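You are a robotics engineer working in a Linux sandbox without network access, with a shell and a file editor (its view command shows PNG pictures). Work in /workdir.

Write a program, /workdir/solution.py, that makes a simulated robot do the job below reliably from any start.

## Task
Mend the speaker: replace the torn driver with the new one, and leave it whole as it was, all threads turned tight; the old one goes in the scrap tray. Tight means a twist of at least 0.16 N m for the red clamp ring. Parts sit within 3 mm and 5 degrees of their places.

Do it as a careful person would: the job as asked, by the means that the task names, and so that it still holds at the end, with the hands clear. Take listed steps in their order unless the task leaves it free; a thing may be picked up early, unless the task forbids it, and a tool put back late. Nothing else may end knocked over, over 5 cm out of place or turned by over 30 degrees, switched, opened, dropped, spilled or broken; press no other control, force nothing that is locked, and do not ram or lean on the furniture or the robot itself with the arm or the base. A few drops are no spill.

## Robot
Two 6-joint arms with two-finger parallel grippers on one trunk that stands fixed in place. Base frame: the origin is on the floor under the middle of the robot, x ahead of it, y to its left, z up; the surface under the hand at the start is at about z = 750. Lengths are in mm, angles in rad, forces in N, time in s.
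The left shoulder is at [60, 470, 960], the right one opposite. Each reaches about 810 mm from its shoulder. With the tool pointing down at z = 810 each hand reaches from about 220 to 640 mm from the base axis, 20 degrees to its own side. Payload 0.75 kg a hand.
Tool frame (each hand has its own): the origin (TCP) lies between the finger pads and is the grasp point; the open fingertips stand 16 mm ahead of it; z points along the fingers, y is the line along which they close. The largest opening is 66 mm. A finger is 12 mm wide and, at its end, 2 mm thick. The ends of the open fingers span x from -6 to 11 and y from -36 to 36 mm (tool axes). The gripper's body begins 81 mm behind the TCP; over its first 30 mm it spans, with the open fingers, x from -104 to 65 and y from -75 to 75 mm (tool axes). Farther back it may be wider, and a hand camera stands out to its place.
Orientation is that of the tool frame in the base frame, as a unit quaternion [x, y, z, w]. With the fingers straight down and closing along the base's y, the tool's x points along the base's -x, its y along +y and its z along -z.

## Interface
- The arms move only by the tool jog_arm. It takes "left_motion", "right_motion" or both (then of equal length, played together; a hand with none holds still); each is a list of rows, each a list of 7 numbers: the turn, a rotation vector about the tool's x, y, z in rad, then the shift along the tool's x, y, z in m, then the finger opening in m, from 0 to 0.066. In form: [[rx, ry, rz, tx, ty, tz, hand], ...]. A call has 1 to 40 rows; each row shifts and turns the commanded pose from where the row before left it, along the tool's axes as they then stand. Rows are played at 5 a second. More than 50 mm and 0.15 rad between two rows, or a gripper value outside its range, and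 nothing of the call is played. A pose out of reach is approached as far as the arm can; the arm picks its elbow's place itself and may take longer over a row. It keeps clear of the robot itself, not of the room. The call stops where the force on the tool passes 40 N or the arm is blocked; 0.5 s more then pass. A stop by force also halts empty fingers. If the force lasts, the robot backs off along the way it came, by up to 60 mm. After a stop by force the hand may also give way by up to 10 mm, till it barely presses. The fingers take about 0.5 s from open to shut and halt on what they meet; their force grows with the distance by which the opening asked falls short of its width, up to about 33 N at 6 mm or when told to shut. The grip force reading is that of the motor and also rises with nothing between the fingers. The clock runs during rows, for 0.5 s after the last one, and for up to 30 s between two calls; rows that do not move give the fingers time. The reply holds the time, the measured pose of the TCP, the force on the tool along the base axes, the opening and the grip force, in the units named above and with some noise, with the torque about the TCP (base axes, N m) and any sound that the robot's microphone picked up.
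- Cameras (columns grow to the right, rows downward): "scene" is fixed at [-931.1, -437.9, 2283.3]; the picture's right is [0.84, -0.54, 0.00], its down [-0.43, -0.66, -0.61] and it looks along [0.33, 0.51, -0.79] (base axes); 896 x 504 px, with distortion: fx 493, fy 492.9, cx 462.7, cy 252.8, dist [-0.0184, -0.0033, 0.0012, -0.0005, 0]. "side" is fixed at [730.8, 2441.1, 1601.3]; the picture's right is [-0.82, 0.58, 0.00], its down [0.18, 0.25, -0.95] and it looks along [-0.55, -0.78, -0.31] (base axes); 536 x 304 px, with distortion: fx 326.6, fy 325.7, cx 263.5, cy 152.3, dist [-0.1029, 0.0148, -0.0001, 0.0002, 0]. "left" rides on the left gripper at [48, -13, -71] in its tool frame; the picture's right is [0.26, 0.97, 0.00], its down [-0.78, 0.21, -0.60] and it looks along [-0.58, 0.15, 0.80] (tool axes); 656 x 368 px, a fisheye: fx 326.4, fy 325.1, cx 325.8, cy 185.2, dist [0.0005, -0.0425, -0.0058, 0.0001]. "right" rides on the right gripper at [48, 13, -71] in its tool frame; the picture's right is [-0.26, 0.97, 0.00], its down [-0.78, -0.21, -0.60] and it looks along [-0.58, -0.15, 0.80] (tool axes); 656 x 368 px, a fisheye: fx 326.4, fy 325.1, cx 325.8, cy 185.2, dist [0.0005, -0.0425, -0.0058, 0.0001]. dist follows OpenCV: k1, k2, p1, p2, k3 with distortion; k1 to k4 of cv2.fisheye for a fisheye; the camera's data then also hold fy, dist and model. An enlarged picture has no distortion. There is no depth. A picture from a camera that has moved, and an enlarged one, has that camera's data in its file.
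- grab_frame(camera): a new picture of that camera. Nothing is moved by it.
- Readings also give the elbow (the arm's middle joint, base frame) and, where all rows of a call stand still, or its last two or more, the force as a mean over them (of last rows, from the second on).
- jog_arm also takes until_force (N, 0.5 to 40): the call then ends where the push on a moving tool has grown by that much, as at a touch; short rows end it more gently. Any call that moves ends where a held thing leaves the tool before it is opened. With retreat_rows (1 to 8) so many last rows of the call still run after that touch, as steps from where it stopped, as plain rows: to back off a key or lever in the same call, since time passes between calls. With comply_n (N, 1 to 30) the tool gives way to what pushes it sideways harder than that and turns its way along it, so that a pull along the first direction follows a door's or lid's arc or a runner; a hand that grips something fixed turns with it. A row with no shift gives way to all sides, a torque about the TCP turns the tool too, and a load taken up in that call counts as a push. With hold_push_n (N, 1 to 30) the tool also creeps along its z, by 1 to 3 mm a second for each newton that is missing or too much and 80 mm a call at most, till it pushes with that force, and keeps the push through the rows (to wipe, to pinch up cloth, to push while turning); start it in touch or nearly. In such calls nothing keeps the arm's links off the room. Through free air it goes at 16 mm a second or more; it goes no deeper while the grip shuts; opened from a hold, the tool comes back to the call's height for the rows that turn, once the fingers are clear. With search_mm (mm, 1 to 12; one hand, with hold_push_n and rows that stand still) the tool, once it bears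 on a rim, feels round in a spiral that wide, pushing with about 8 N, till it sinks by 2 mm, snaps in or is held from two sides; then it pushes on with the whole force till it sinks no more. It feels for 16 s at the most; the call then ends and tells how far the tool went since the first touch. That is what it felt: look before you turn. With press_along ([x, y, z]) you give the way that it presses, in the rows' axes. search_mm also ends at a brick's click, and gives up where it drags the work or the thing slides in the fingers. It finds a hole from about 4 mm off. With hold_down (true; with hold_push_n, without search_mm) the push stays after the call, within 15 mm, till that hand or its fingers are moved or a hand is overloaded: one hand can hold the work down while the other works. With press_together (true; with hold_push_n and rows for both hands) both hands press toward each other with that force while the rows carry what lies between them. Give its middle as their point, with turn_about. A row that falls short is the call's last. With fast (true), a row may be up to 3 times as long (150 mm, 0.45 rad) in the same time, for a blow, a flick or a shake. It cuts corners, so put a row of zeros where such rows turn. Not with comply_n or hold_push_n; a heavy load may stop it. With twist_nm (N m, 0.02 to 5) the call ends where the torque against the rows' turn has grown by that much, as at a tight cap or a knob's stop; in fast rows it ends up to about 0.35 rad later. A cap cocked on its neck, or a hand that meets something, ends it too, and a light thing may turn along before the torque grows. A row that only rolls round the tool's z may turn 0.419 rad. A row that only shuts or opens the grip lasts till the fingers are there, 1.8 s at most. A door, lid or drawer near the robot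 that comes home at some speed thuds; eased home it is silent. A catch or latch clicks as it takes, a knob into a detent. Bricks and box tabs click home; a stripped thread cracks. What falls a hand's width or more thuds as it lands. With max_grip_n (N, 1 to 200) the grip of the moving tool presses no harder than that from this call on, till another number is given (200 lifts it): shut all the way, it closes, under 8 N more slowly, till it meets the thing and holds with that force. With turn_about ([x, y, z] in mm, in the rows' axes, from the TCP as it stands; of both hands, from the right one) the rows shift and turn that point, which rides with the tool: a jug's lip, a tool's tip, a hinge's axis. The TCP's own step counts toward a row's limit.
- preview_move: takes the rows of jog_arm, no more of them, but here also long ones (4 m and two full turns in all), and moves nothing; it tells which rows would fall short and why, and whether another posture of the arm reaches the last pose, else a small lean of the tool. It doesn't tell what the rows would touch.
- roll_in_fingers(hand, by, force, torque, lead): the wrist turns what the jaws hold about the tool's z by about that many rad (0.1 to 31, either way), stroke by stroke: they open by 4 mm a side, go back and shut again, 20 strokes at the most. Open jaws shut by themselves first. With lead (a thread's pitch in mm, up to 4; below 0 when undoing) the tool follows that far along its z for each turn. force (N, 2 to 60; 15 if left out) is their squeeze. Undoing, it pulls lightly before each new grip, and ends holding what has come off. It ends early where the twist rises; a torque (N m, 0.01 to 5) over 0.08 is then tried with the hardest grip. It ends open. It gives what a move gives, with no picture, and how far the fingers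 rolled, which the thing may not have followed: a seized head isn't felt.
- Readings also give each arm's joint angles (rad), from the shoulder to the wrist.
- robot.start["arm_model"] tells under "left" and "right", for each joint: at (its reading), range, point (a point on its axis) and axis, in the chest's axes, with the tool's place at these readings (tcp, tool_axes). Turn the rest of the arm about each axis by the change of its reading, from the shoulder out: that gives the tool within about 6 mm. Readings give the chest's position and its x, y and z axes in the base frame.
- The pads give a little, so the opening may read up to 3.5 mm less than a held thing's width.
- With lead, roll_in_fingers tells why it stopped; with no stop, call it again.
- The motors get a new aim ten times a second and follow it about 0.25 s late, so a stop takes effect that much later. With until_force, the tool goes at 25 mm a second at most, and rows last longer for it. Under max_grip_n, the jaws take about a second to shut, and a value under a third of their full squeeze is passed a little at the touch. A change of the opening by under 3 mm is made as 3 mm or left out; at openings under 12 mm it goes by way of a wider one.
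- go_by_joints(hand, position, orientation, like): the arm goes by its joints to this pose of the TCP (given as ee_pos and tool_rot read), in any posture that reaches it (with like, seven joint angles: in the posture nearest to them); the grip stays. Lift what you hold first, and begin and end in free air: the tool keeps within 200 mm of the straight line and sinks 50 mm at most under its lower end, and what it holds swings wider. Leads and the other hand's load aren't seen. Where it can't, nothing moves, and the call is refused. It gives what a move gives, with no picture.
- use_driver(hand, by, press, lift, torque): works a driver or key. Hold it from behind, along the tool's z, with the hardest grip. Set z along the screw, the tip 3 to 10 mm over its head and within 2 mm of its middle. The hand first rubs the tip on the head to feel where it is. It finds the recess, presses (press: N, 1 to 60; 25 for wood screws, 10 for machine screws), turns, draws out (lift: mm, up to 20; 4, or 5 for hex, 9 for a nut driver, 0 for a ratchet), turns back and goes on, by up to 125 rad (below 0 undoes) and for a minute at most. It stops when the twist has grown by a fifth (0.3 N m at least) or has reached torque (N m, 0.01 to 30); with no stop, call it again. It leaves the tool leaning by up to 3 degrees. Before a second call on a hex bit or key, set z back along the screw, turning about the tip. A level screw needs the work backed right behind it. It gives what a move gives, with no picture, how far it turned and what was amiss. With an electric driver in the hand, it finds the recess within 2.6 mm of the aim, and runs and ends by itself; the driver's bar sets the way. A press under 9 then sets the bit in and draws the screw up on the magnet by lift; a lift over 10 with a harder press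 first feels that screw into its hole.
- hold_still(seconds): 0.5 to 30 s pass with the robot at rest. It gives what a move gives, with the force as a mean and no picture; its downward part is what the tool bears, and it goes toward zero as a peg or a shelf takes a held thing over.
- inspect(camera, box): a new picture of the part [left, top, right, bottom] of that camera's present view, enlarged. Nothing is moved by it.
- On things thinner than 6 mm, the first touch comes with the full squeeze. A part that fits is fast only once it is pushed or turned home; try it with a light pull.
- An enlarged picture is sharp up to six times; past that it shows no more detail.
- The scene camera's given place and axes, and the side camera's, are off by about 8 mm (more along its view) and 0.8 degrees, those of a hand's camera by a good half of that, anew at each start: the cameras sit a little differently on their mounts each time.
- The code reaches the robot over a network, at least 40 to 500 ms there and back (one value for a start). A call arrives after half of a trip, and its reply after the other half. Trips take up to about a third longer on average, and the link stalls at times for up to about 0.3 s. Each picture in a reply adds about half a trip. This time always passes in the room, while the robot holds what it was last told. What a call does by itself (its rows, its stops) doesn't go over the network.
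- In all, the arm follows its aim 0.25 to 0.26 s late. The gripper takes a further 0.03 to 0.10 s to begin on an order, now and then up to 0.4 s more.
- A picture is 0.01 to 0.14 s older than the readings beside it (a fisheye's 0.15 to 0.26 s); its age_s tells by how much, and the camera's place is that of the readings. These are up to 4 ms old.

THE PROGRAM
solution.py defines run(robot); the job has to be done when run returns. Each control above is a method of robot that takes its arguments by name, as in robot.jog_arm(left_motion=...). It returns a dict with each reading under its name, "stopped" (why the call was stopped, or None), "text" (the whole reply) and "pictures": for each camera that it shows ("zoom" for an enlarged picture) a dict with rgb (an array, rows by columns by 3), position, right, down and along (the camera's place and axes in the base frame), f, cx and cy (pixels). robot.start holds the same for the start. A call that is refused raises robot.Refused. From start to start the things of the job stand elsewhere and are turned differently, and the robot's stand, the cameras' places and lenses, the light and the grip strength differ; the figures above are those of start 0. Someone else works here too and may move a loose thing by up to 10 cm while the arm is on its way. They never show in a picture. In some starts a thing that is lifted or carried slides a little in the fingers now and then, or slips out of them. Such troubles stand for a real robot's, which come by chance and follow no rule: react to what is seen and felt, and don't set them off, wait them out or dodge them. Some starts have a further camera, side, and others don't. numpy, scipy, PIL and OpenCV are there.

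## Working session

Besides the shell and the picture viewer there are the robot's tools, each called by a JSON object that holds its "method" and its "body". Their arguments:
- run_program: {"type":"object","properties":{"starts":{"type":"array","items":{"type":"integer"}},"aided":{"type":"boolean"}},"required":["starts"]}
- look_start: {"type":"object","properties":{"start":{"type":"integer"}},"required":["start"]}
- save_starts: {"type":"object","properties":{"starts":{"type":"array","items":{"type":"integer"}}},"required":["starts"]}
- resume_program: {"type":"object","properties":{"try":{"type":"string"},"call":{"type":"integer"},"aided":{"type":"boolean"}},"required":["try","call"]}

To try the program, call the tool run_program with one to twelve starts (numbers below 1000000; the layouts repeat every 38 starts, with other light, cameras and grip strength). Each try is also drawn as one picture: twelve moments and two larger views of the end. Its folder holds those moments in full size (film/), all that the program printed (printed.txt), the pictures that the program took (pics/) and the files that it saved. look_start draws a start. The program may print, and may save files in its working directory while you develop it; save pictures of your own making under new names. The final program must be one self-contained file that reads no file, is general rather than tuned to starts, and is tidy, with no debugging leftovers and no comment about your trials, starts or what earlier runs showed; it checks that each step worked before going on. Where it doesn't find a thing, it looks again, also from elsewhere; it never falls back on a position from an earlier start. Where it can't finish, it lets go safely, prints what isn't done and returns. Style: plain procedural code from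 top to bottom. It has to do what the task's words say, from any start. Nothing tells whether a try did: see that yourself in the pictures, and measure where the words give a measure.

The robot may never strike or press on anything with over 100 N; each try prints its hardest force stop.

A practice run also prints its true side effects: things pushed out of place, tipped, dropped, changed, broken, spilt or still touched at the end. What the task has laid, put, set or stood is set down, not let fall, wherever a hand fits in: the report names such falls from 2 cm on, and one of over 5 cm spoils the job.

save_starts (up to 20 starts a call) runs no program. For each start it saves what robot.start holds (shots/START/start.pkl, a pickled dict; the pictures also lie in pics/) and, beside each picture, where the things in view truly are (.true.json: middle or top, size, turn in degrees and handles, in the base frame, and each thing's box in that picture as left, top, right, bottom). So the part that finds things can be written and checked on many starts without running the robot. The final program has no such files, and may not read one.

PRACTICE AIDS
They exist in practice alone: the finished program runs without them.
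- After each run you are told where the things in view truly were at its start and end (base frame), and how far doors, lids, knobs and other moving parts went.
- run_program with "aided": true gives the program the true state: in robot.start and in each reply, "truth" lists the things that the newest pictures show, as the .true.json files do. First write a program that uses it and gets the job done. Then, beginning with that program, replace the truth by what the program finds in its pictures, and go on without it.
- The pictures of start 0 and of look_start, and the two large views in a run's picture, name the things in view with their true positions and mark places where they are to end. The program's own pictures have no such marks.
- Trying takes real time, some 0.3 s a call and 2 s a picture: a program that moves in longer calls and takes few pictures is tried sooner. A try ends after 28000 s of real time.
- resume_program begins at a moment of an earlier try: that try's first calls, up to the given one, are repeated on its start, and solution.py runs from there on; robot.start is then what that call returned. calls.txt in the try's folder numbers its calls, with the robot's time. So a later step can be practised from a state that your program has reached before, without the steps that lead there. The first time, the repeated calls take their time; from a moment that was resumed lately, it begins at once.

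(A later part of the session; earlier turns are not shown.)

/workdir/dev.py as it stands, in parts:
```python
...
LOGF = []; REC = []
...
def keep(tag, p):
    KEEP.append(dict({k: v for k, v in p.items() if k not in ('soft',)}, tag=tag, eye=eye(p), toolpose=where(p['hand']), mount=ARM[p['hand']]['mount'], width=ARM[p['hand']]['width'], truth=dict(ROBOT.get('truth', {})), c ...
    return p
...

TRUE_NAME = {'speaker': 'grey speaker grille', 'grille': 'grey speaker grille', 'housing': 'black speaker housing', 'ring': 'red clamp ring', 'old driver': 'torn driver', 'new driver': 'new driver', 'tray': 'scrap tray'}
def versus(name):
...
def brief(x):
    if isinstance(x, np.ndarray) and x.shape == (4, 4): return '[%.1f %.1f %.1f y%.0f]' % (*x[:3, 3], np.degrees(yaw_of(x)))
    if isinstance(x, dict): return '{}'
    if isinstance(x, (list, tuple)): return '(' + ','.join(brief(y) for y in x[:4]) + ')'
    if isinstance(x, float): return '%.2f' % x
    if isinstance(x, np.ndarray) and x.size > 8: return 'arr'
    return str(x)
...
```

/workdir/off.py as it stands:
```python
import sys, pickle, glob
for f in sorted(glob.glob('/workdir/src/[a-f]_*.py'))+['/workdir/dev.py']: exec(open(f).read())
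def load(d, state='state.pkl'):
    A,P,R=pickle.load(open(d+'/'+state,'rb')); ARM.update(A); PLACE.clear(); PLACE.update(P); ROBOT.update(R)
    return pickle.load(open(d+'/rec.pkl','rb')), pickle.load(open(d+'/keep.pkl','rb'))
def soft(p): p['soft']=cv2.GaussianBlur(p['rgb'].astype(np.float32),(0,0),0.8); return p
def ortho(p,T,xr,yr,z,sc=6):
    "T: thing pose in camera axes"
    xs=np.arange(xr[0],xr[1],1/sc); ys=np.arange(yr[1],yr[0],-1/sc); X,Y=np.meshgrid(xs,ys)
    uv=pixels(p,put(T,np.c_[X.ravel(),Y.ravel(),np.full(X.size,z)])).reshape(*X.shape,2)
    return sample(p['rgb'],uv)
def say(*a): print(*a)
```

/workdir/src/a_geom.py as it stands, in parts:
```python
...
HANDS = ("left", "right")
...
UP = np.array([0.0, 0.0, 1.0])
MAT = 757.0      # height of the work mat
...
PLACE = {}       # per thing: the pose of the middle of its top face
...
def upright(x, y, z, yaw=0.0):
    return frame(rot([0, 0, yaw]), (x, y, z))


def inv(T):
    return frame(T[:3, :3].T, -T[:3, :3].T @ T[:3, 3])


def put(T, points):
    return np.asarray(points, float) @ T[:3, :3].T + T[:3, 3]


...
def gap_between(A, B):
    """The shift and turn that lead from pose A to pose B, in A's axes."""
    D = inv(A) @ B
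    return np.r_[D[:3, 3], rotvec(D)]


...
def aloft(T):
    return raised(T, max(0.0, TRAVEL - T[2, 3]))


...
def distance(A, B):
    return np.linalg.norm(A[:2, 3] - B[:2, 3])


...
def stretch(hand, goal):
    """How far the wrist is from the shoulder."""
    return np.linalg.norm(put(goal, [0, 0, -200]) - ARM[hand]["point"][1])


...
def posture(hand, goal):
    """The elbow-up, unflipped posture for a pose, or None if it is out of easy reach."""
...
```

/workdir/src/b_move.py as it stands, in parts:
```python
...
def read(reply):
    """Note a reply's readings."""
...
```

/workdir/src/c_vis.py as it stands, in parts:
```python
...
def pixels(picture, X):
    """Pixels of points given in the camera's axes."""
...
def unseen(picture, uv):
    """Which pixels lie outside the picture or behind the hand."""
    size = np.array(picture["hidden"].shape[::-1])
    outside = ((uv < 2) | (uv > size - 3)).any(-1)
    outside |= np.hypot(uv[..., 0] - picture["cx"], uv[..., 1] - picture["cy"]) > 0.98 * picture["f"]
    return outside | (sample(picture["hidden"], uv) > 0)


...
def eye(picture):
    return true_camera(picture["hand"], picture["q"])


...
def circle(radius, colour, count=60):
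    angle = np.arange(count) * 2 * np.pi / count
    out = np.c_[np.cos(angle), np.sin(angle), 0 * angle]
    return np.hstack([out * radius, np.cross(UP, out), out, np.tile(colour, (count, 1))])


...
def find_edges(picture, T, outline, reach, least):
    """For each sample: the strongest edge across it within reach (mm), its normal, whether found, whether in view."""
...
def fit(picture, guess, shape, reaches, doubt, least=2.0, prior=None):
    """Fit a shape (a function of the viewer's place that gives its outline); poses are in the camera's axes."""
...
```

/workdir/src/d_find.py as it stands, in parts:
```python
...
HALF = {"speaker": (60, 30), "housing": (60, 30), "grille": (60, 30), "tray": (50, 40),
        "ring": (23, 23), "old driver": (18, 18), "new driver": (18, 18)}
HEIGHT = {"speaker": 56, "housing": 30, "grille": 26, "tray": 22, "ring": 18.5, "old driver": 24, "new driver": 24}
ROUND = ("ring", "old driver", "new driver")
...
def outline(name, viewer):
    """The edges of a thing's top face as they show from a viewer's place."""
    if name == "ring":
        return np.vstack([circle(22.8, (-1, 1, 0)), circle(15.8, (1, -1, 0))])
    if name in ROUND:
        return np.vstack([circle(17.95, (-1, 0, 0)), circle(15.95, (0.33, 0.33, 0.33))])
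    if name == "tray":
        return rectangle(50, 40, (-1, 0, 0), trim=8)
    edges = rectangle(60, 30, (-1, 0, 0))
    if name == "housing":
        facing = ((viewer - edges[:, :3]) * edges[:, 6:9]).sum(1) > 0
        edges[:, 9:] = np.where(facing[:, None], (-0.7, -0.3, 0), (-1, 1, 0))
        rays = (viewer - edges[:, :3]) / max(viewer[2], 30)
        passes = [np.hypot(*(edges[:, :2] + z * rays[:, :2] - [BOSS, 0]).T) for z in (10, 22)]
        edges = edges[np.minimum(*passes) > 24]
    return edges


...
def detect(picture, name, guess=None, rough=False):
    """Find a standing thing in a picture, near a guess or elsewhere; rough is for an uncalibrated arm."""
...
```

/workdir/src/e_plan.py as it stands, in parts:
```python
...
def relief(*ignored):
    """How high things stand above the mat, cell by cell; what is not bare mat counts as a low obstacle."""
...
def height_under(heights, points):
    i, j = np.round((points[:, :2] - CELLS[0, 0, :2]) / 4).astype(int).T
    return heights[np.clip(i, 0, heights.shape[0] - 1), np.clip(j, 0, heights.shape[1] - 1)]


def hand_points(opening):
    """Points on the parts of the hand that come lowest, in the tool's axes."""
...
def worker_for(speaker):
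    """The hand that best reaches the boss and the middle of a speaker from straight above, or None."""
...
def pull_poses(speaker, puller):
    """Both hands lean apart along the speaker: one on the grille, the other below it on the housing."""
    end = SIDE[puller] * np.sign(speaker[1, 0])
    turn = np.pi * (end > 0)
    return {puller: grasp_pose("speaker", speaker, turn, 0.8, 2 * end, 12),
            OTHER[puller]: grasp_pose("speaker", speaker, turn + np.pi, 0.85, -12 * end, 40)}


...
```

```bash
cd /workdir; cat runs/017_start0/log.txt; cat runs/017_start12/log.txt | tail -32;  cat runs/017_start5/log.txt; python view.py runs/017_start5 4 0.6
```

```text
#0 t0 > survey
mount 1.0
mount 1.0
#0 t0 >> park right
#5 t11 >> park left
#10 t21 >> locate speaker ({},{},{},{}) rough=True
      detect speaker pic 3 1.00 0.93 [361.6 71.9 810.8 y-89] 
      detect speaker pic 3 None 
      detect speaker pic 3 0.95 1.00 [364.8 53.0 794.7 y-88] 
      detect speaker pic 3 None 
#10 t21 >> calibrate right
#10 t21 >>> park left
      detect speaker pic 4 0.99 1.00 [362.2 60.9 807.6 y-88] moved [11.04  0.44 -5.36]
      detect speaker pic 5 0.99 1.00 [356.0 78.0 812.1 y-89] moved [-1.84 -0.03 -0.88]
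      detect speaker pic 6 0.94 1.00 [352.8 77.1 813.9 y-87] moved [0.11 0.37 0.92]
      detect speaker pic 7 0.94 1.00 [352.4 77.5 813.5 y-87] moved [-0.19  0.1   0.51]
      detect speaker pic 8 0.98 0.94 [352.2 76.8 813.3 y-87] moved [ 0.26 -0.11  0.31]
#20 << calibrate = ({},{},{},{})
#20 t51 >> calibrate left
#20 t51 >>> park right
      detect speaker pic 9 1.00 1.00 [358.4 65.8 814.6 y-90] moved [11.5   5.42  1.56]
      detect speaker pic 10 0.97 0.93 [353.6 65.9 814.1 y-89] moved [0.49 0.63 1.09]
      detect speaker pic 11 0.98 1.00 [350.9 66.4 810.6 y-90] moved [-2.33 -0.92 -2.44]
      detect speaker pic 12 1.00 1.00 [347.1 67.9 813.1 y-89] moved [ 0.02 -1.26  0.06]
      detect speaker pic 13 0.97 1.00 [348.1 67.8 813.5 y-90] moved [-0.96  0.29  0.47]
#31 << calibrate = ({},{},{},{})
#31 t82 >> locate new driver ({},{},{},{})
      detect new driver pic 13 None 
      detect new driver pic 13 None 
      detect new driver pic 13 0.72 1.00 [375.1 -61.5 783.7 y-0] 
      detect new driver pic 13 None 
#31 t82 >> locate tray ({},{},{},{})
      detect tray pic 13 1.00 0.81 [416.7 -197.4 785.9 y-90] 
      detect tray pic 13 1.00 0.48 [421.6 -202.3 779.0 y-89] 
      detect tray pic 13 1.00 1.00 [420.6 -212.6 784.2 y-90] 
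      detect tray pic 13 1.00 0.58 [422.7 -211.9 781.5 y-90] 
speaker [358.7 73.8 813.0 y-88] true [356.0, 71.0, 800.0] top [787.0, 813.0] yaw -88.0 tilt 0 | err [2.65 2.83] 0.2
new driver [375.1 -61.5 783.7 y-0] true [371.0, -64.0, 769.0] top [757.0, 781.0] yaw -63.0 tilt 0 | err [4.07 2.47] 63.0
tray [420.6 -212.6 784.2 y-90] true [418.0, -215.0, 768.0] top [757.0, 779.0] yaw -90.0 tilt 0 | err [2.56 2.39] 0.1
fault [-1.41 -0.23  0.03  1.81  0.72  0.13  0.   -0.11 -0.17 -0.   -0.1   0.  ] [-0.05  0.05 -0.05] [-0.02  0.39  0.33]
fault [-0.64 -0.51 -0.01  2.46 -1.57 -1.38  0.   -0.12 -0.2  -0.29 -0.1  -0.  ] [ 0.24 -0.05 -0.14] [-0.    0.11 -0.09]
puller left
CHECKPOINT 31
#11 t30 >>> park left
      detect speaker pic 4 1.00 1.00 [493.0 77.7 816.8 y-145] moved [-15.18   0.77   3.77]
      detect speaker pic 5 1.00 1.00 [480.3 70.6 813.5 y-145] moved [ 2.18 -0.15  0.49]
      detect speaker pic 6 0.75 1.00 [483.6 70.2 813.6 y-146] moved [0.21 0.17 0.62]
      detect speaker pic 7 0.92 1.00 [484.3 69.8 813.4 y-146] moved [0.08 0.46 0.42]
      detect speaker pic 8 0.90 1.00 [484.0 70.1 813.3 y-147] moved [ 0.44 -0.12  0.28]
#21 << calibrate = ({},{},{},{})
#21 t57 >> calibrate left
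#21 t57 >>> park right
      detect speaker pic 9 0.99 1.00 [488.7 75.5 808.4 y-147] moved [-6.67 -1.98 -4.57]
      detect speaker pic 10 0.99 1.00 [502.6 71.4 812.7 y-147] moved [-1.1  -1.54 -0.26]
      detect speaker pic 11 1.00 0.92 [502.9 74.3 813.2 y-146] moved [-0.09 -0.21  0.16]
      detect speaker pic 12 0.86 0.81 [502.2 75.7 813.1 y-146] moved [ 0.16 -1.61  0.07]
      detect speaker pic 13 0.97 0.82 [503.5 74.5 813.6 y-146] moved [ 0.01 -0.18  0.55]
#32 << calibrate = ({},{},{},{})
#32 t89 >> locate new driver ({},{},{},{})
      detect new driver pic 13 0.76 1.00 [327.8 106.5 782.6 y0] 
      detect new driver pic 13 None 
      detect new driver pic 13 None 
      detect new driver pic 13 None 
#32 t89 >> locate tray ({},{},{},{})
      detect tray pic 13 1.00 1.00 [408.6 -206.9 785.8 y-91] 
      detect tray pic 13 None 
      detect tray pic 13 1.00 1.00 [410.2 -218.3 783.3 y-90] 
      detect tray pic 13 1.00 0.54 [411.5 -217.6 781.9 y-90] 
speaker [493.7 62.9 813.0 y-148] true [493.0, 68.0, 800.0] top [787.0, 813.0] yaw -147.0 tilt 0 | err [ 0.7  -5.12] -0.5
new driver [327.8 106.5 782.6 y0] true [327.0, 108.0, 769.0] top [757.0, 781.0] yaw 83.0 tilt 0 | err [ 0.84 -1.52] -83.0
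tray [410.2 -218.3 783.3 y-90] true [417.0, -212.0, 768.0] top [757.0, 779.0] yaw -89.0 tilt 0 | err [-6.77 -6.33] -1.1
fault [ 1.46  0.05  0.19 -1.56 -2.4   1.42  0.    0.08  0.14  0.07  0.15  0.  ] [-0.07 -0.11  0.06] [0.06 0.02 0.06]
fault [-0.99 -0.54  0.34  1.01  1.39  1.62  0.   -0.25 -0.05 -0.01  0.1   0.  ] [ 0.08 -0.02 -0.18] [ 0.09 -0.23 -0.21]
puller None
CHECKPOINT 32
#0 t0 > survey
mount 0.9954128440366973
mount 1.0
#0 t0 >> park right
#5 t11 >> park left
#10 t22 >> locate speaker ({},{},{},{}) rough=True
      detect speaker pic 3 None 
      detect speaker pic 3 1.00 0.89 [428.1 -42.8 810.8 y-67] 
      detect speaker pic 3 None 
      detect speaker pic 3 1.00 0.79 [424.1 -45.4 810.9 y-59] 
#10 t22 >> calibrate right
#10 t22 >>> park left
      detect speaker pic 4 0.99 1.00 [434.6 -37.4 813.8 y-59] moved [-1.42 13.13  0.82]
      detect speaker pic 5 1.00 1.00 [430.1 -42.2 812.2 y-59] moved [ 4.5  -1.81 -0.78]
      detect speaker pic 6 1.00 0.95 [433.2 -45.6 813.6 y-63] moved [0.25 0.63 0.58]
      detect speaker pic 7 1.00 0.86 [432.8 -45.1 813.4 y-64] moved [ 0.3  -1.15  0.45]
      detect speaker pic 8 0.99 0.82 [433.8 -44.1 813.5 y-64] moved [ 0.21 -0.24  0.47]
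#20 << calibrate = ({},{},{},{})
#20 t53 >> calibrate left
#20 t53 >>> park right
      detect speaker pic 9 1.00 1.00 [436.7 -51.0 810.6 y-67] moved [ 7.76 -1.18 -2.4 ]
      detect speaker pic 10 1.00 1.00 [431.0 -49.9 813.7 y-66] moved [0.95 2.83 0.71]
      detect speaker pic 11 1.00 1.00 [429.7 -47.7 814.3 y-64] moved [0.47 0.86 1.28]
      detect speaker pic 12 1.00 1.00 [429.9 -48.0 812.8 y-64] moved [ 0.31  0.5  -0.24]
      detect speaker pic 13 1.00 1.00 [429.3 -47.5 812.7 y-64] moved [-0.02 -0.08 -0.27]
#31 << calibrate = ({},{},{},{})
#31 t86 >> locate new driver ({},{},{},{})
      detect new driver pic 13 None 
      detect new driver pic 13 None 
      detect new driver pic 13 None 
      detect new driver pic 13 None 
#31 t86 >>> park right
      detect new driver pic 14 None 
      detect new driver pic 15 None 
#35 t97 >>> park left
      detect new driver pic 16 None 
      detect new driver pic 17 None 
#40 t108 >>> park right
      detect new driver pic 18 None 
      detect new driver pic 19 0.62 1.00 [466.4 165.1 783.6 y0] 
#45 t122 >> locate tray ({},{},{},{})
      detect tray pic 19 None 
      detect tray pic 19 None 
      detect tray pic 19 1.00 1.00 [463.2 -262.4 782.3 y-90] 
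      detect tray pic 19 0.99 1.00 [465.3 -263.1 780.9 y-90] 
speaker [434.1 -43.7 813.0 y-64] true [437.0, -46.0, 800.0] top [787.0, 813.0] yaw -64.0 tilt 0 | err [-2.91  2.26] 0.4
new driver [466.4 165.1 783.6 y0] true [472.0, 161.0, 769.0] top [757.0, 781.0] yaw 66.0 tilt 0 | err [-5.64  4.08] -66.0
tray [465.3 -263.1 780.9 y-90] true [468.0, -265.0, 768.0] top [757.0, 779.0] yaw -90.0 tilt 0 | err [-2.71  1.9 ] 0.3
fault [-0.55 -0.94  0.55  1.23  0.88  2.56  0.   -0.16  0.02 -0.52 -0.03 -0.  ] [-0.05  0.06 -0.03] [ 0.19 -0.04 -0.01]
fault [ 0.    0.39  0.05  0.48  0.52  4.56  0.    0.54 -0.05  0.1  -0.1  -0.  ] [-0.06 -0.05  0.18] [0.04 0.01 0.07]
puller None
CHECKPOINT 45
```

View /tmp/m.png

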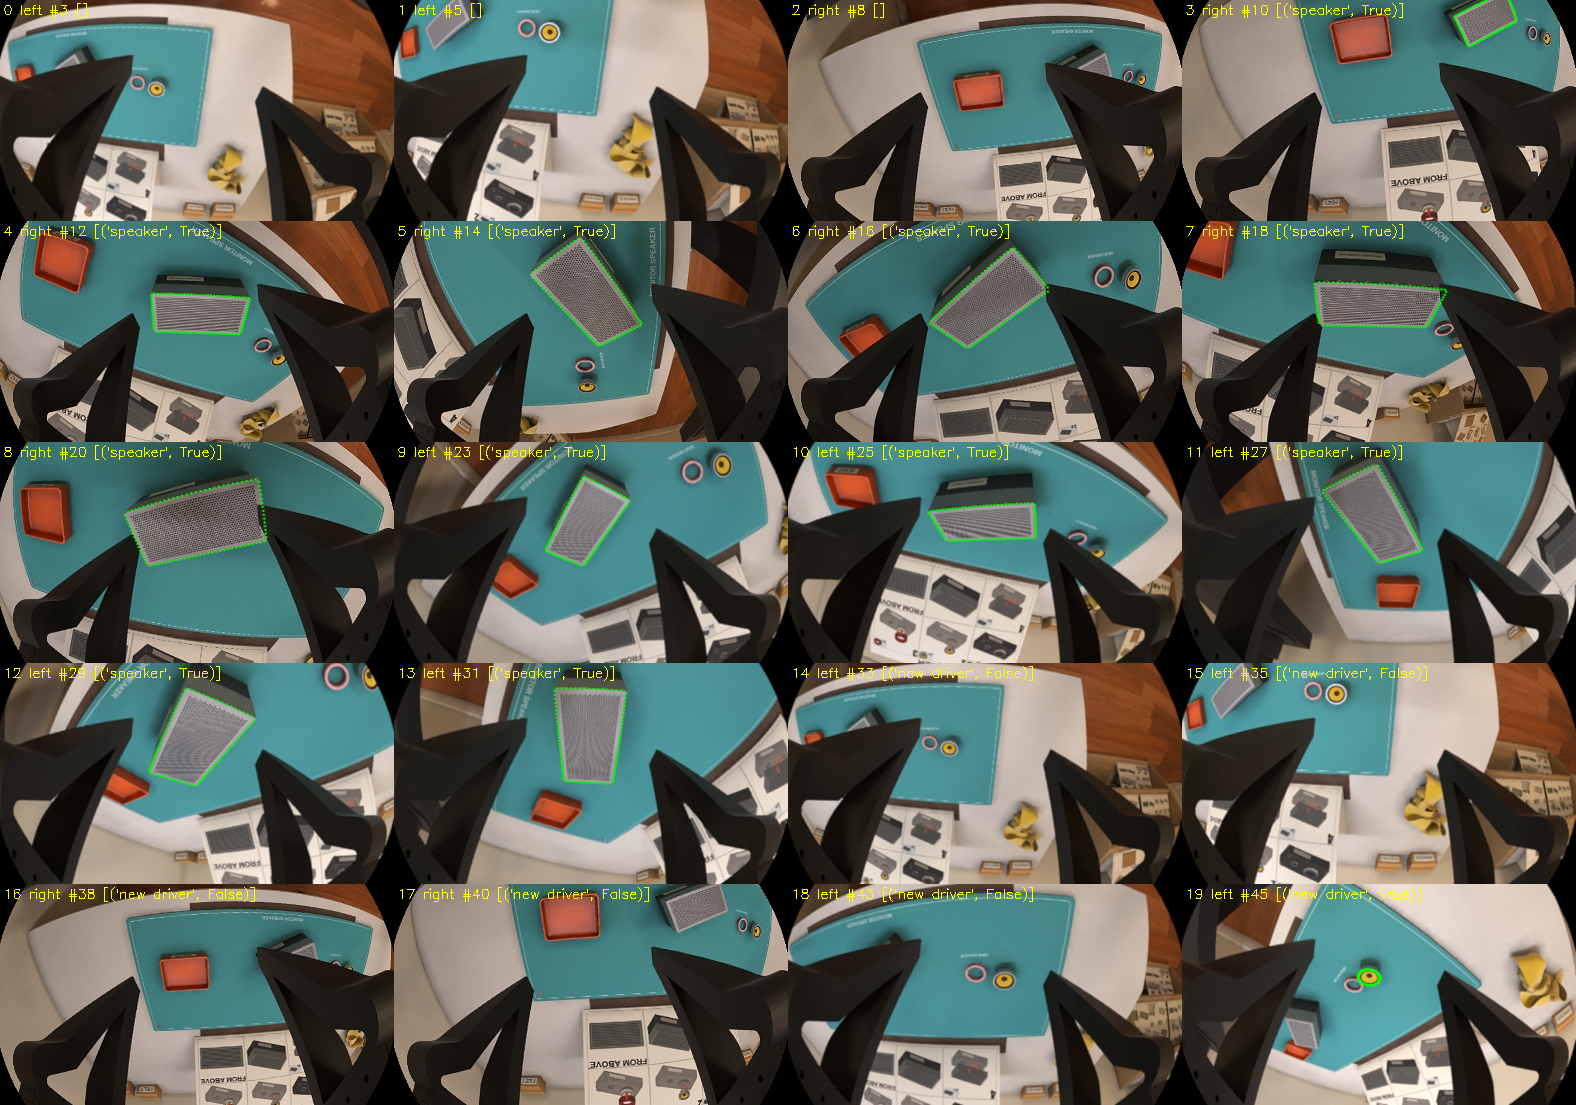

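```bash
cd /workdir; cat > /tmp/t.py <<'EOF'
exec(open('/workdir/off.py').read())
REC,K=load('runs/017_start5')
ims=[]
c=PLACE['new driver']
for i in (0,1,4,5,6,18,19,9):
    p=soft(K[i]); T=inv(eye(p))@c
    im=ortho(p,T,(-30,30),(-30,30),0,5); ims.append(im)
K2=pickle.load(open('runs/015_start0/keep.pkl','rb'))
print([(i,p['tag']) for i,p in enumerate(K2)])
row=np.hstack(ims[:4]),np.hstack(ims[4:])
a=np.vstack(row)
b=[cv2.resize(K2[i]['rgb'],(600,337)) for i in (0,len(K2)-1)]
cv2.imwrite('/tmp/m.png',np.vstack([a,np.hstack(b)])[:,:,::-1])
EOF
python /tmp/t.py
```

```text
[(0, 'attorn'), (1, 'griptorn'), (2, 'hover'), (3, 'hover'), (4, 'hover'), (5, 'hover'), (6, 'tornlaid'), (7, 'empty'), (8, 'emptyz'), (9, 'empty'), (10, 'emptyz'), (11, 'empty'), (12, 'emptyz'), (13, 'drvz')]
```

View /tmp/m.png

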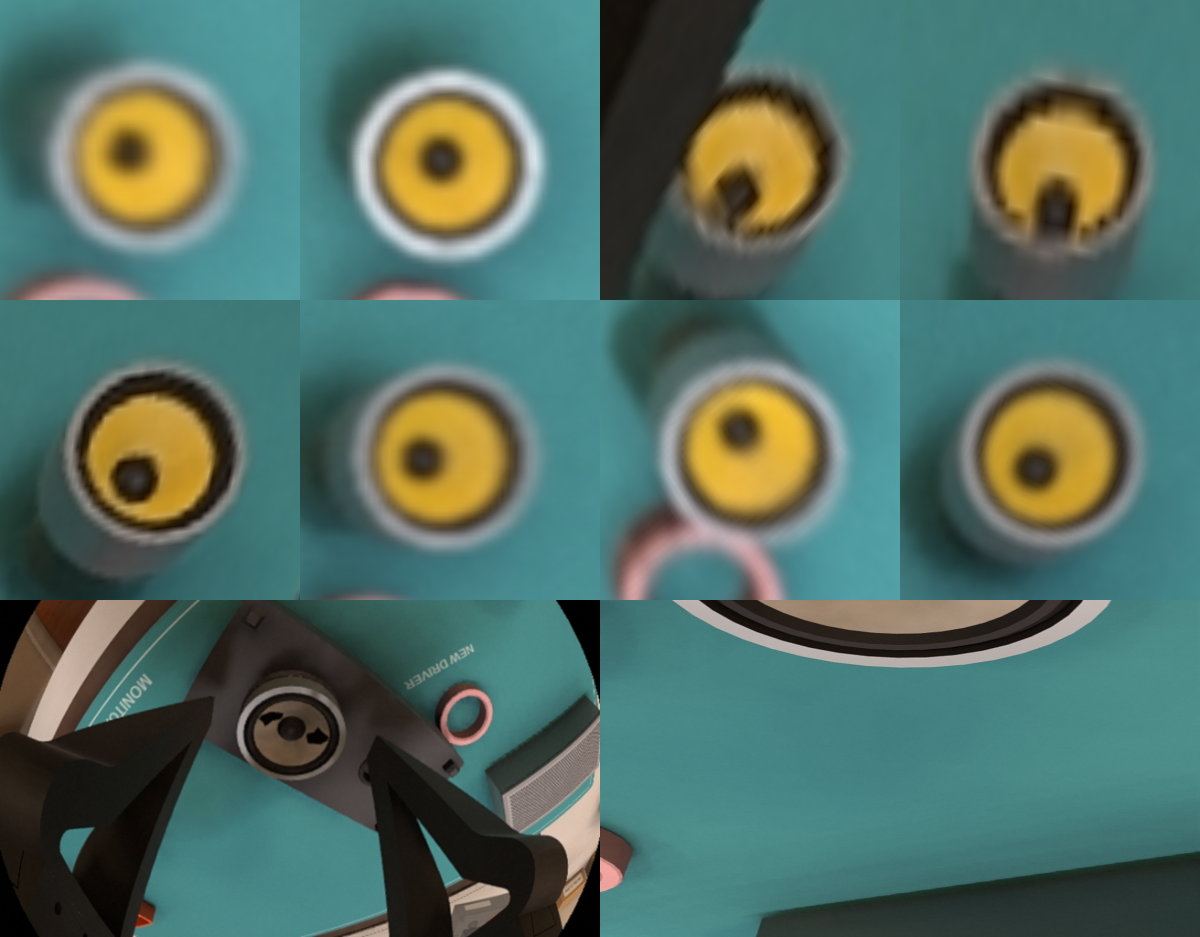

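```bash
cd /workdir; cat > /tmp/t.py <<'EOF'
exec(open('/workdir/off.py').read())
def radii(p,T,cs):
    out=[]
    for r,z,col in cs:
        o=circle(r,col); o[:,2]=z
        e,n,f,v=find_edges(p,T,o,2.0,1.5)
        uv=pixels(p,put(T,o[:,:3])); uv2=pixels(p,put(T,o[:,:3]+o[:,6:9]))
        d=((e-uv)*n).sum(1)/((uv2-uv)*n).sum(1)
        out.append('%.1f±%.1f(%d/%d)'%(r+np.median(d[f]) if f.any() else 0,np.std(d[f]) if f.any() else 0,f.sum(),v.sum()))
    return out
cs=[(18,0,(-1,0,0)),(15.8,0,(.33,.33,.33)),(13,-1,(-1,0,0))]
sh=lambda v: np.vstack([circle(r,c)+np.r_[0,0,z,np.zeros(9)] for r,z,c in cs])
for s in (0,5,12):
    REC,K=load('runs/017_start%d'%s); c=PLACE['new driver']; c[2,3]=781
    for i,p in enumerate(K):
        p=soft(p); T=inv(eye(p))@c
        r=fit(p,T,sh,(4,3,2,1.2),[10,10,2,.008,.008,1e-4],2.5)
        if r['shown']>0.7: print(s,i,'D %.0f'%np.linalg.norm(T[:3,3]),'ang %.0f'%np.degrees(np.arccos(inv(T)[2,3]/np.linalg.norm(T[:3,3]))),'%.2f'%r['match'],radii(p,r['pose'],cs),gap_between(T,r['pose'])[:3])
K2=pickle.load(open('runs/015_start0/keep.pkl','rb'))
for i,z in ((0,806),(1,806),(6,781)):
    p=soft(K2[i]); t=p['truth']['torn driver']['centre']; best=None
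    for dx in (-6,0,6):
      for dy in (-6,0,6):
        T=inv(p['eye'])@upright(t[0]+dx,t[1]+dy,z); r=fit(p,T,sh,(4,3,2,1.2),[10,10,4,.008,.008,1e-4],2.5)
        if best is None or r['match']>best['match']: best=r
    r=best; print('old',i,'D %.0f'%np.linalg.norm(T[:3,3]),'%.2f'%r['match'],radii(p,r['pose'],cs),(p['eye']@r['pose'])[:3,3])
    cv2.imwrite('/tmp/o%d.png'%i,ortho(p,r['pose'],(-22,22),(-22,22),0,10)[:,:,::-1])
cv2.imwrite('/tmp/m.png',np.hstack([cv2.imread('/tmp/o%d.png'%i) for i in (0,1,6)]))
EOF
python /tmp/t.py
```

```text
0 0 D 477 ang 42 0.60 ['11.3±3.7(37/60)', '15.8±0.4(47/60)', '11.9±1.9(54/60)'] [-2.84  5.35 -0.41]
0 2 D 407 ang 30 0.73 ['18.3±2.8(57/60)', '15.5±0.6(58/60)', '12.5±2.0(60/60)'] [-0.37 -0.2   0.11]
0 4 D 255 ang 25 0.96 ['18.4±0.1(44/47)', '15.7±0.1(50/50)', '12.7±0.2(59/60)'] [-0.15 -0.13 -0.61]
0 6 D 288 ang 51 0.81 ['18.4±0.3(42/60)', '15.8±0.1(56/60)', '12.5±0.9(57/60)'] [-0.48 -0.3  -0.4 ]
0 7 D 188 ang 36 0.86 ['18.1±0.0(42/42)', '15.8±0.0(44/44)', '12.4±0.3(48/48)'] [-1.13  0.25  1.13]
0 8 D 239 ang 37 0.97 ['18.2±0.2(58/60)', '15.8±0.0(60/60)', '12.7±0.2(52/60)'] [-1.13 -0.28  0.51]
0 9 D 351 ang 48 0.72 ['18.5±3.5(37/60)', '15.7±1.5(54/60)', '12.3±1.5(59/60)'] [ 0.01 -0.59 -0.44]
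0 10 D 263 ang 41 0.88 ['18.5±0.4(35/40)', '15.8±0.1(42/42)', '12.7±0.1(42/46)'] [-0.03 -0.11 -0.47]
0 11 D 315 ang 51 0.69 ['18.5±3.1(32/60)', '15.8±1.2(55/60)', '12.4±1.3(55/60)'] [-0.68  0.23 -0.39]
0 12 D 309 ang 59 0.63 ['18.2±3.8(31/50)', '15.8±0.7(53/56)', '12.3±1.8(57/60)'] [-1.29  0.23 -0.29]
0 13 D 277 ang 47 0.82 ['18.6±1.0(37/60)', '15.8±0.1(60/60)', '12.7±0.1(60/60)'] [-0.3  -0.45 -0.62]
5 0 D 417 ang 32 0.53 ['18.4±2.2(43/60)', '15.2±1.1(59/60)', '12.7±2.4(55/60)'] [-0.53 -0.84  0.33]
5 1 D 347 ang 17 0.55 ['19.0±0.8(57/60)', '15.4±0.7(58/60)', '12.4±0.6(47/60)'] [-0.28 -2.52  0.47]
5 2 D 564 ang 52 0.43 ['10.4±3.1(36/44)', '15.9±1.9(38/47)', '10.7±3.4(55/57)'] [ 1.21 -0.13 -0.04]
5 3 D 516 ang 50 0.58 ['11.4±3.3(50/60)', '15.8±2.3(55/60)', '11.4±2.2(54/60)'] [ 1.16 -0.8  -0.09]
5 5 D 376 ang 58 0.57 ['12.3±3.8(42/60)', '15.9±1.1(55/60)', '12.3±1.4(53/60)'] [ 2.78  0.82 -0.14]
5 6 D 304 ang 49 0.71 ['18.5±2.5(27/60)', '15.9±1.5(59/60)', '12.5±0.2(58/60)'] [2.53 1.36 0.54]
5 9 D 294 ang 37 0.79 ['19.0±0.2(46/60)', '15.8±0.1(60/60)', '12.7±0.1(60/60)'] [ 2.3   1.05 -1.05]
5 14 D 411 ang 31 0.53 ['18.3±2.3(43/60)', '15.3±1.1(56/60)', '12.8±2.3(54/60)'] [-1.02 -1.2   0.24]
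5 15 D 343 ang 17 0.55 ['19.0±0.7(55/60)', '15.3±0.7(59/60)', '12.2±0.7(54/60)'] [-0.22 -2.05  0.29]
5 17 D 518 ang 51 0.61 ['11.6±3.4(44/60)', '16.0±2.9(57/60)', '11.6±1.3(50/60)'] [ 0.88 -1.73 -0.01]
5 18 D 310 ang 38 0.71 ['19.1±0.2(45/60)', '15.8±0.1(60/60)', '12.5±0.1(53/60)'] [ 2.22 -0.88 -1.51]
5 19 D 309 ang 43 0.79 ['19.1±0.6(42/60)', '15.7±0.1(56/60)', '12.4±0.2(53/60)'] [ 2.25 -4.   -1.54]
12 0 D 377 ang 21 0.81 ['18.5±0.5(60/60)', '15.4±0.5(59/60)', '12.1±0.5(59/60)'] [-0.63  0.5   0.01]
12 2 D 493 ang 44 0.59 ['11.8±3.5(49/60)', '15.9±2.8(52/60)', '11.8±1.9(57/60)'] [-1.36 -3.18 -0.09]
12 11 D 259 ang 42 0.91 ['18.3±0.7(51/60)', '15.8±0.1(60/60)', '12.5±0.2(59/60)'] [ 0.75 -0.97  0.75]
old 0 D 100 0.78 ['18.0±0.0(60/60)', '15.8±0.0(60/60)', '12.5±0.2(60/60)'] [357.87 100.   807.93]
old 1 D 100 0.74 ['18.0±0.2(44/44)', '15.8±0.0(54/54)', '12.6±0.2(56/60)'] [358.25 100.15 808.03]
old 6 D 155 0.86 ['18.1±0.0(60/60)', '15.8±0.0(60/60)', '12.6±0.1(60/60)'] [399.85 250.94 781.69]
```

View /tmp/m.png

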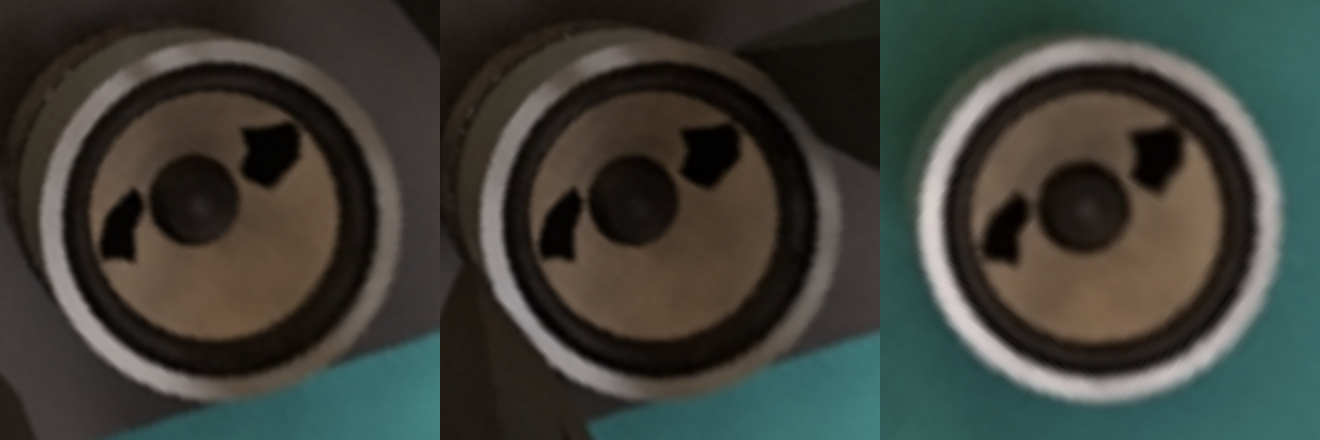

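```bash
cd /workdir; python - <<'EOF'
s=open('src/d_find.py').read()
s=s.replace("""    if name in ROUND:
        return np.vstack([circle(17.95, (-1, 0, 0)), circle(15.95, (0.33, 0.33, 0.33))])
""","""    if name in ROUND:
        near = np.linalg.norm(viewer) < 215
        return np.vstack([circle(17.95 if near else 12.5, (-1, 0, 0)), circle(15.9, (0.33, 0.33, 0.33))])
""")
open('src/d_find.py','w').write(s)
EOF
cat > /tmp/t.py <<'EOF'
exec(open('/workdir/off.py').read())
import time
for s in (0,5,12):
    REC,K=load('runs/017_start%d'%s); c=PLACE.pop('new driver')
    out=[]
    for i,p in enumerate(K):
        p=soft(p); n=len(LOGF); say=lambda *a:None
        r=detect(p,'new driver'); T=inv(eye(p))@c; vis=~unseen(p,pixels(p,put(T,circle(16,UP)[:,:3]))[None])
        r2=detect(p,'old driver'); r3=detect(p,'ring')
        if vis.mean()>0.5 or r: out.append('%d:D%.0f v%.1f %s'%(i,np.linalg.norm(T[:3,3]),vis.mean(),r and '%.2f d%.0f'%(r['match'],distance(r['place'],c))))
        if r2 or r3: print('FALSE',s,i,r2 and brief(r2['place']),r3 and brief(r3['place']))
    print(s,out); PLACE['new driver']=c
    S=PLACE['speaker']; H=relief('speaker'); print('worker',worker_for(S))
    for pu in HANDS:
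        for h,T in pull_poses(S,pu).items():
            pts=put(T,hand_points(66)); m=(pts[:,2]-MAT-height_under(H,pts)).min()
            print(pu,h,'stretch %.0f %.0f'%(stretch(h,T),stretch(h,aloft(T))),'clear %.1f'%m,posture(h,T),posture(h,aloft(T)))
cv2.imwrite('/tmp/m.png',np.vstack([cv2.imread('runs/017_start%d/relief.png'%s) for s in (0,5,12)]))
EOF
python /tmp/t.py
```

```text
0 ['0:D475 v1.0 0.82 d4', '2:D405 v1.0 1.00 d4', '4:D253 v0.9 0.96 d1', '6:D286 v1.0 0.95 d1', '7:D186 v0.8 1.00 d1', '8:D237 v1.0 0.86 d1', '9:D349 v1.0 0.88 d2', '10:D261 v0.7 0.97 d1', '11:D313 v1.0 0.88 d2', '12:D307 v1.0 0.84 d2', '13:D275 v1.0 0.98 d1']
worker left
left left stretch 379 382 clear 34.2 [ 0.71  0.51  1.98  1.46  0.55 -2.15] [ 0.71  0.38  1.97  1.25  0.58 -1.9 ]
left right stretch 483 482 clear 9.7 [ 0.89  0.83  1.49  1.32  0.56 -1.83] [ 0.89  0.66  1.49  1.07  0.62 -1.54]
right right stretch 494 496 clear 39.0 [ 0.92  0.78  1.43  1.06  0.57 -1.54] [ 0.92  0.69  1.42  0.92  0.63 -1.37]
right left stretch 370 370 clear 5.5 None [ 0.68  0.38  2.02  1.38  0.61 -2.05]
5 ['0:D415 v1.0 0.96 d4', '1:D345 v1.0 1.00 d6', '2:D562 v0.8 None', '3:D514 v1.0 0.76 d2', '4:D402 v0.5 0.75 d2', '5:D374 v1.0 0.81 d4', '6:D302 v1.0 0.95 d3', '9:D292 v1.0 0.99 d2', '14:D409 v1.0 0.97 d5', '15:D340 v1.0 1.00 d5', '17:D516 v1.0 0.72 d2', '18:D308 v1.0 0.98 d3', '19:D307 v1.0 0.94 d6']
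worker None
left left stretch 484 486 clear 34.2 None [ 0.9   0.66  1.47  0.6   0.26 -0.8 ]
left right stretch 528 528 clear 5.5 [ 0.54  0.95  1.22  0.96  1.13 -2.08] [ 0.54  0.8   1.22  0.91  1.21 -1.95]
right right stretch 528 530 clear 34.2 [ 0.58  0.88  1.22  0.9   1.12 -1.98] [ 0.58  0.79  1.21  0.86  1.19 -1.89]
right left stretch 468 468 clear 5.5 None None
12 ['0:D376 v1.0 1.00 d2', '2:D492 v1.0 0.78 d2', '4:D269 v0.7 1.00 d2', '11:D257 v1.0 0.99 d1']
worker None
left left stretch 651 652 clear 39.0 None None
left right stretch 528 528 clear 10.7 [ 1.01  0.95  1.21 -1.11  0.33  1.32] [ 1.01  0.8   1.22 -0.82  0.42  1.01]
right right stretch 542 544 clear 39.0 [ 0.99  0.93  1.11 -0.75  0.42  0.95] [ 0.99  0.85  1.1  -0.63  0.5   0.82]
right left stretch 660 660 clear 10.7 None None
```

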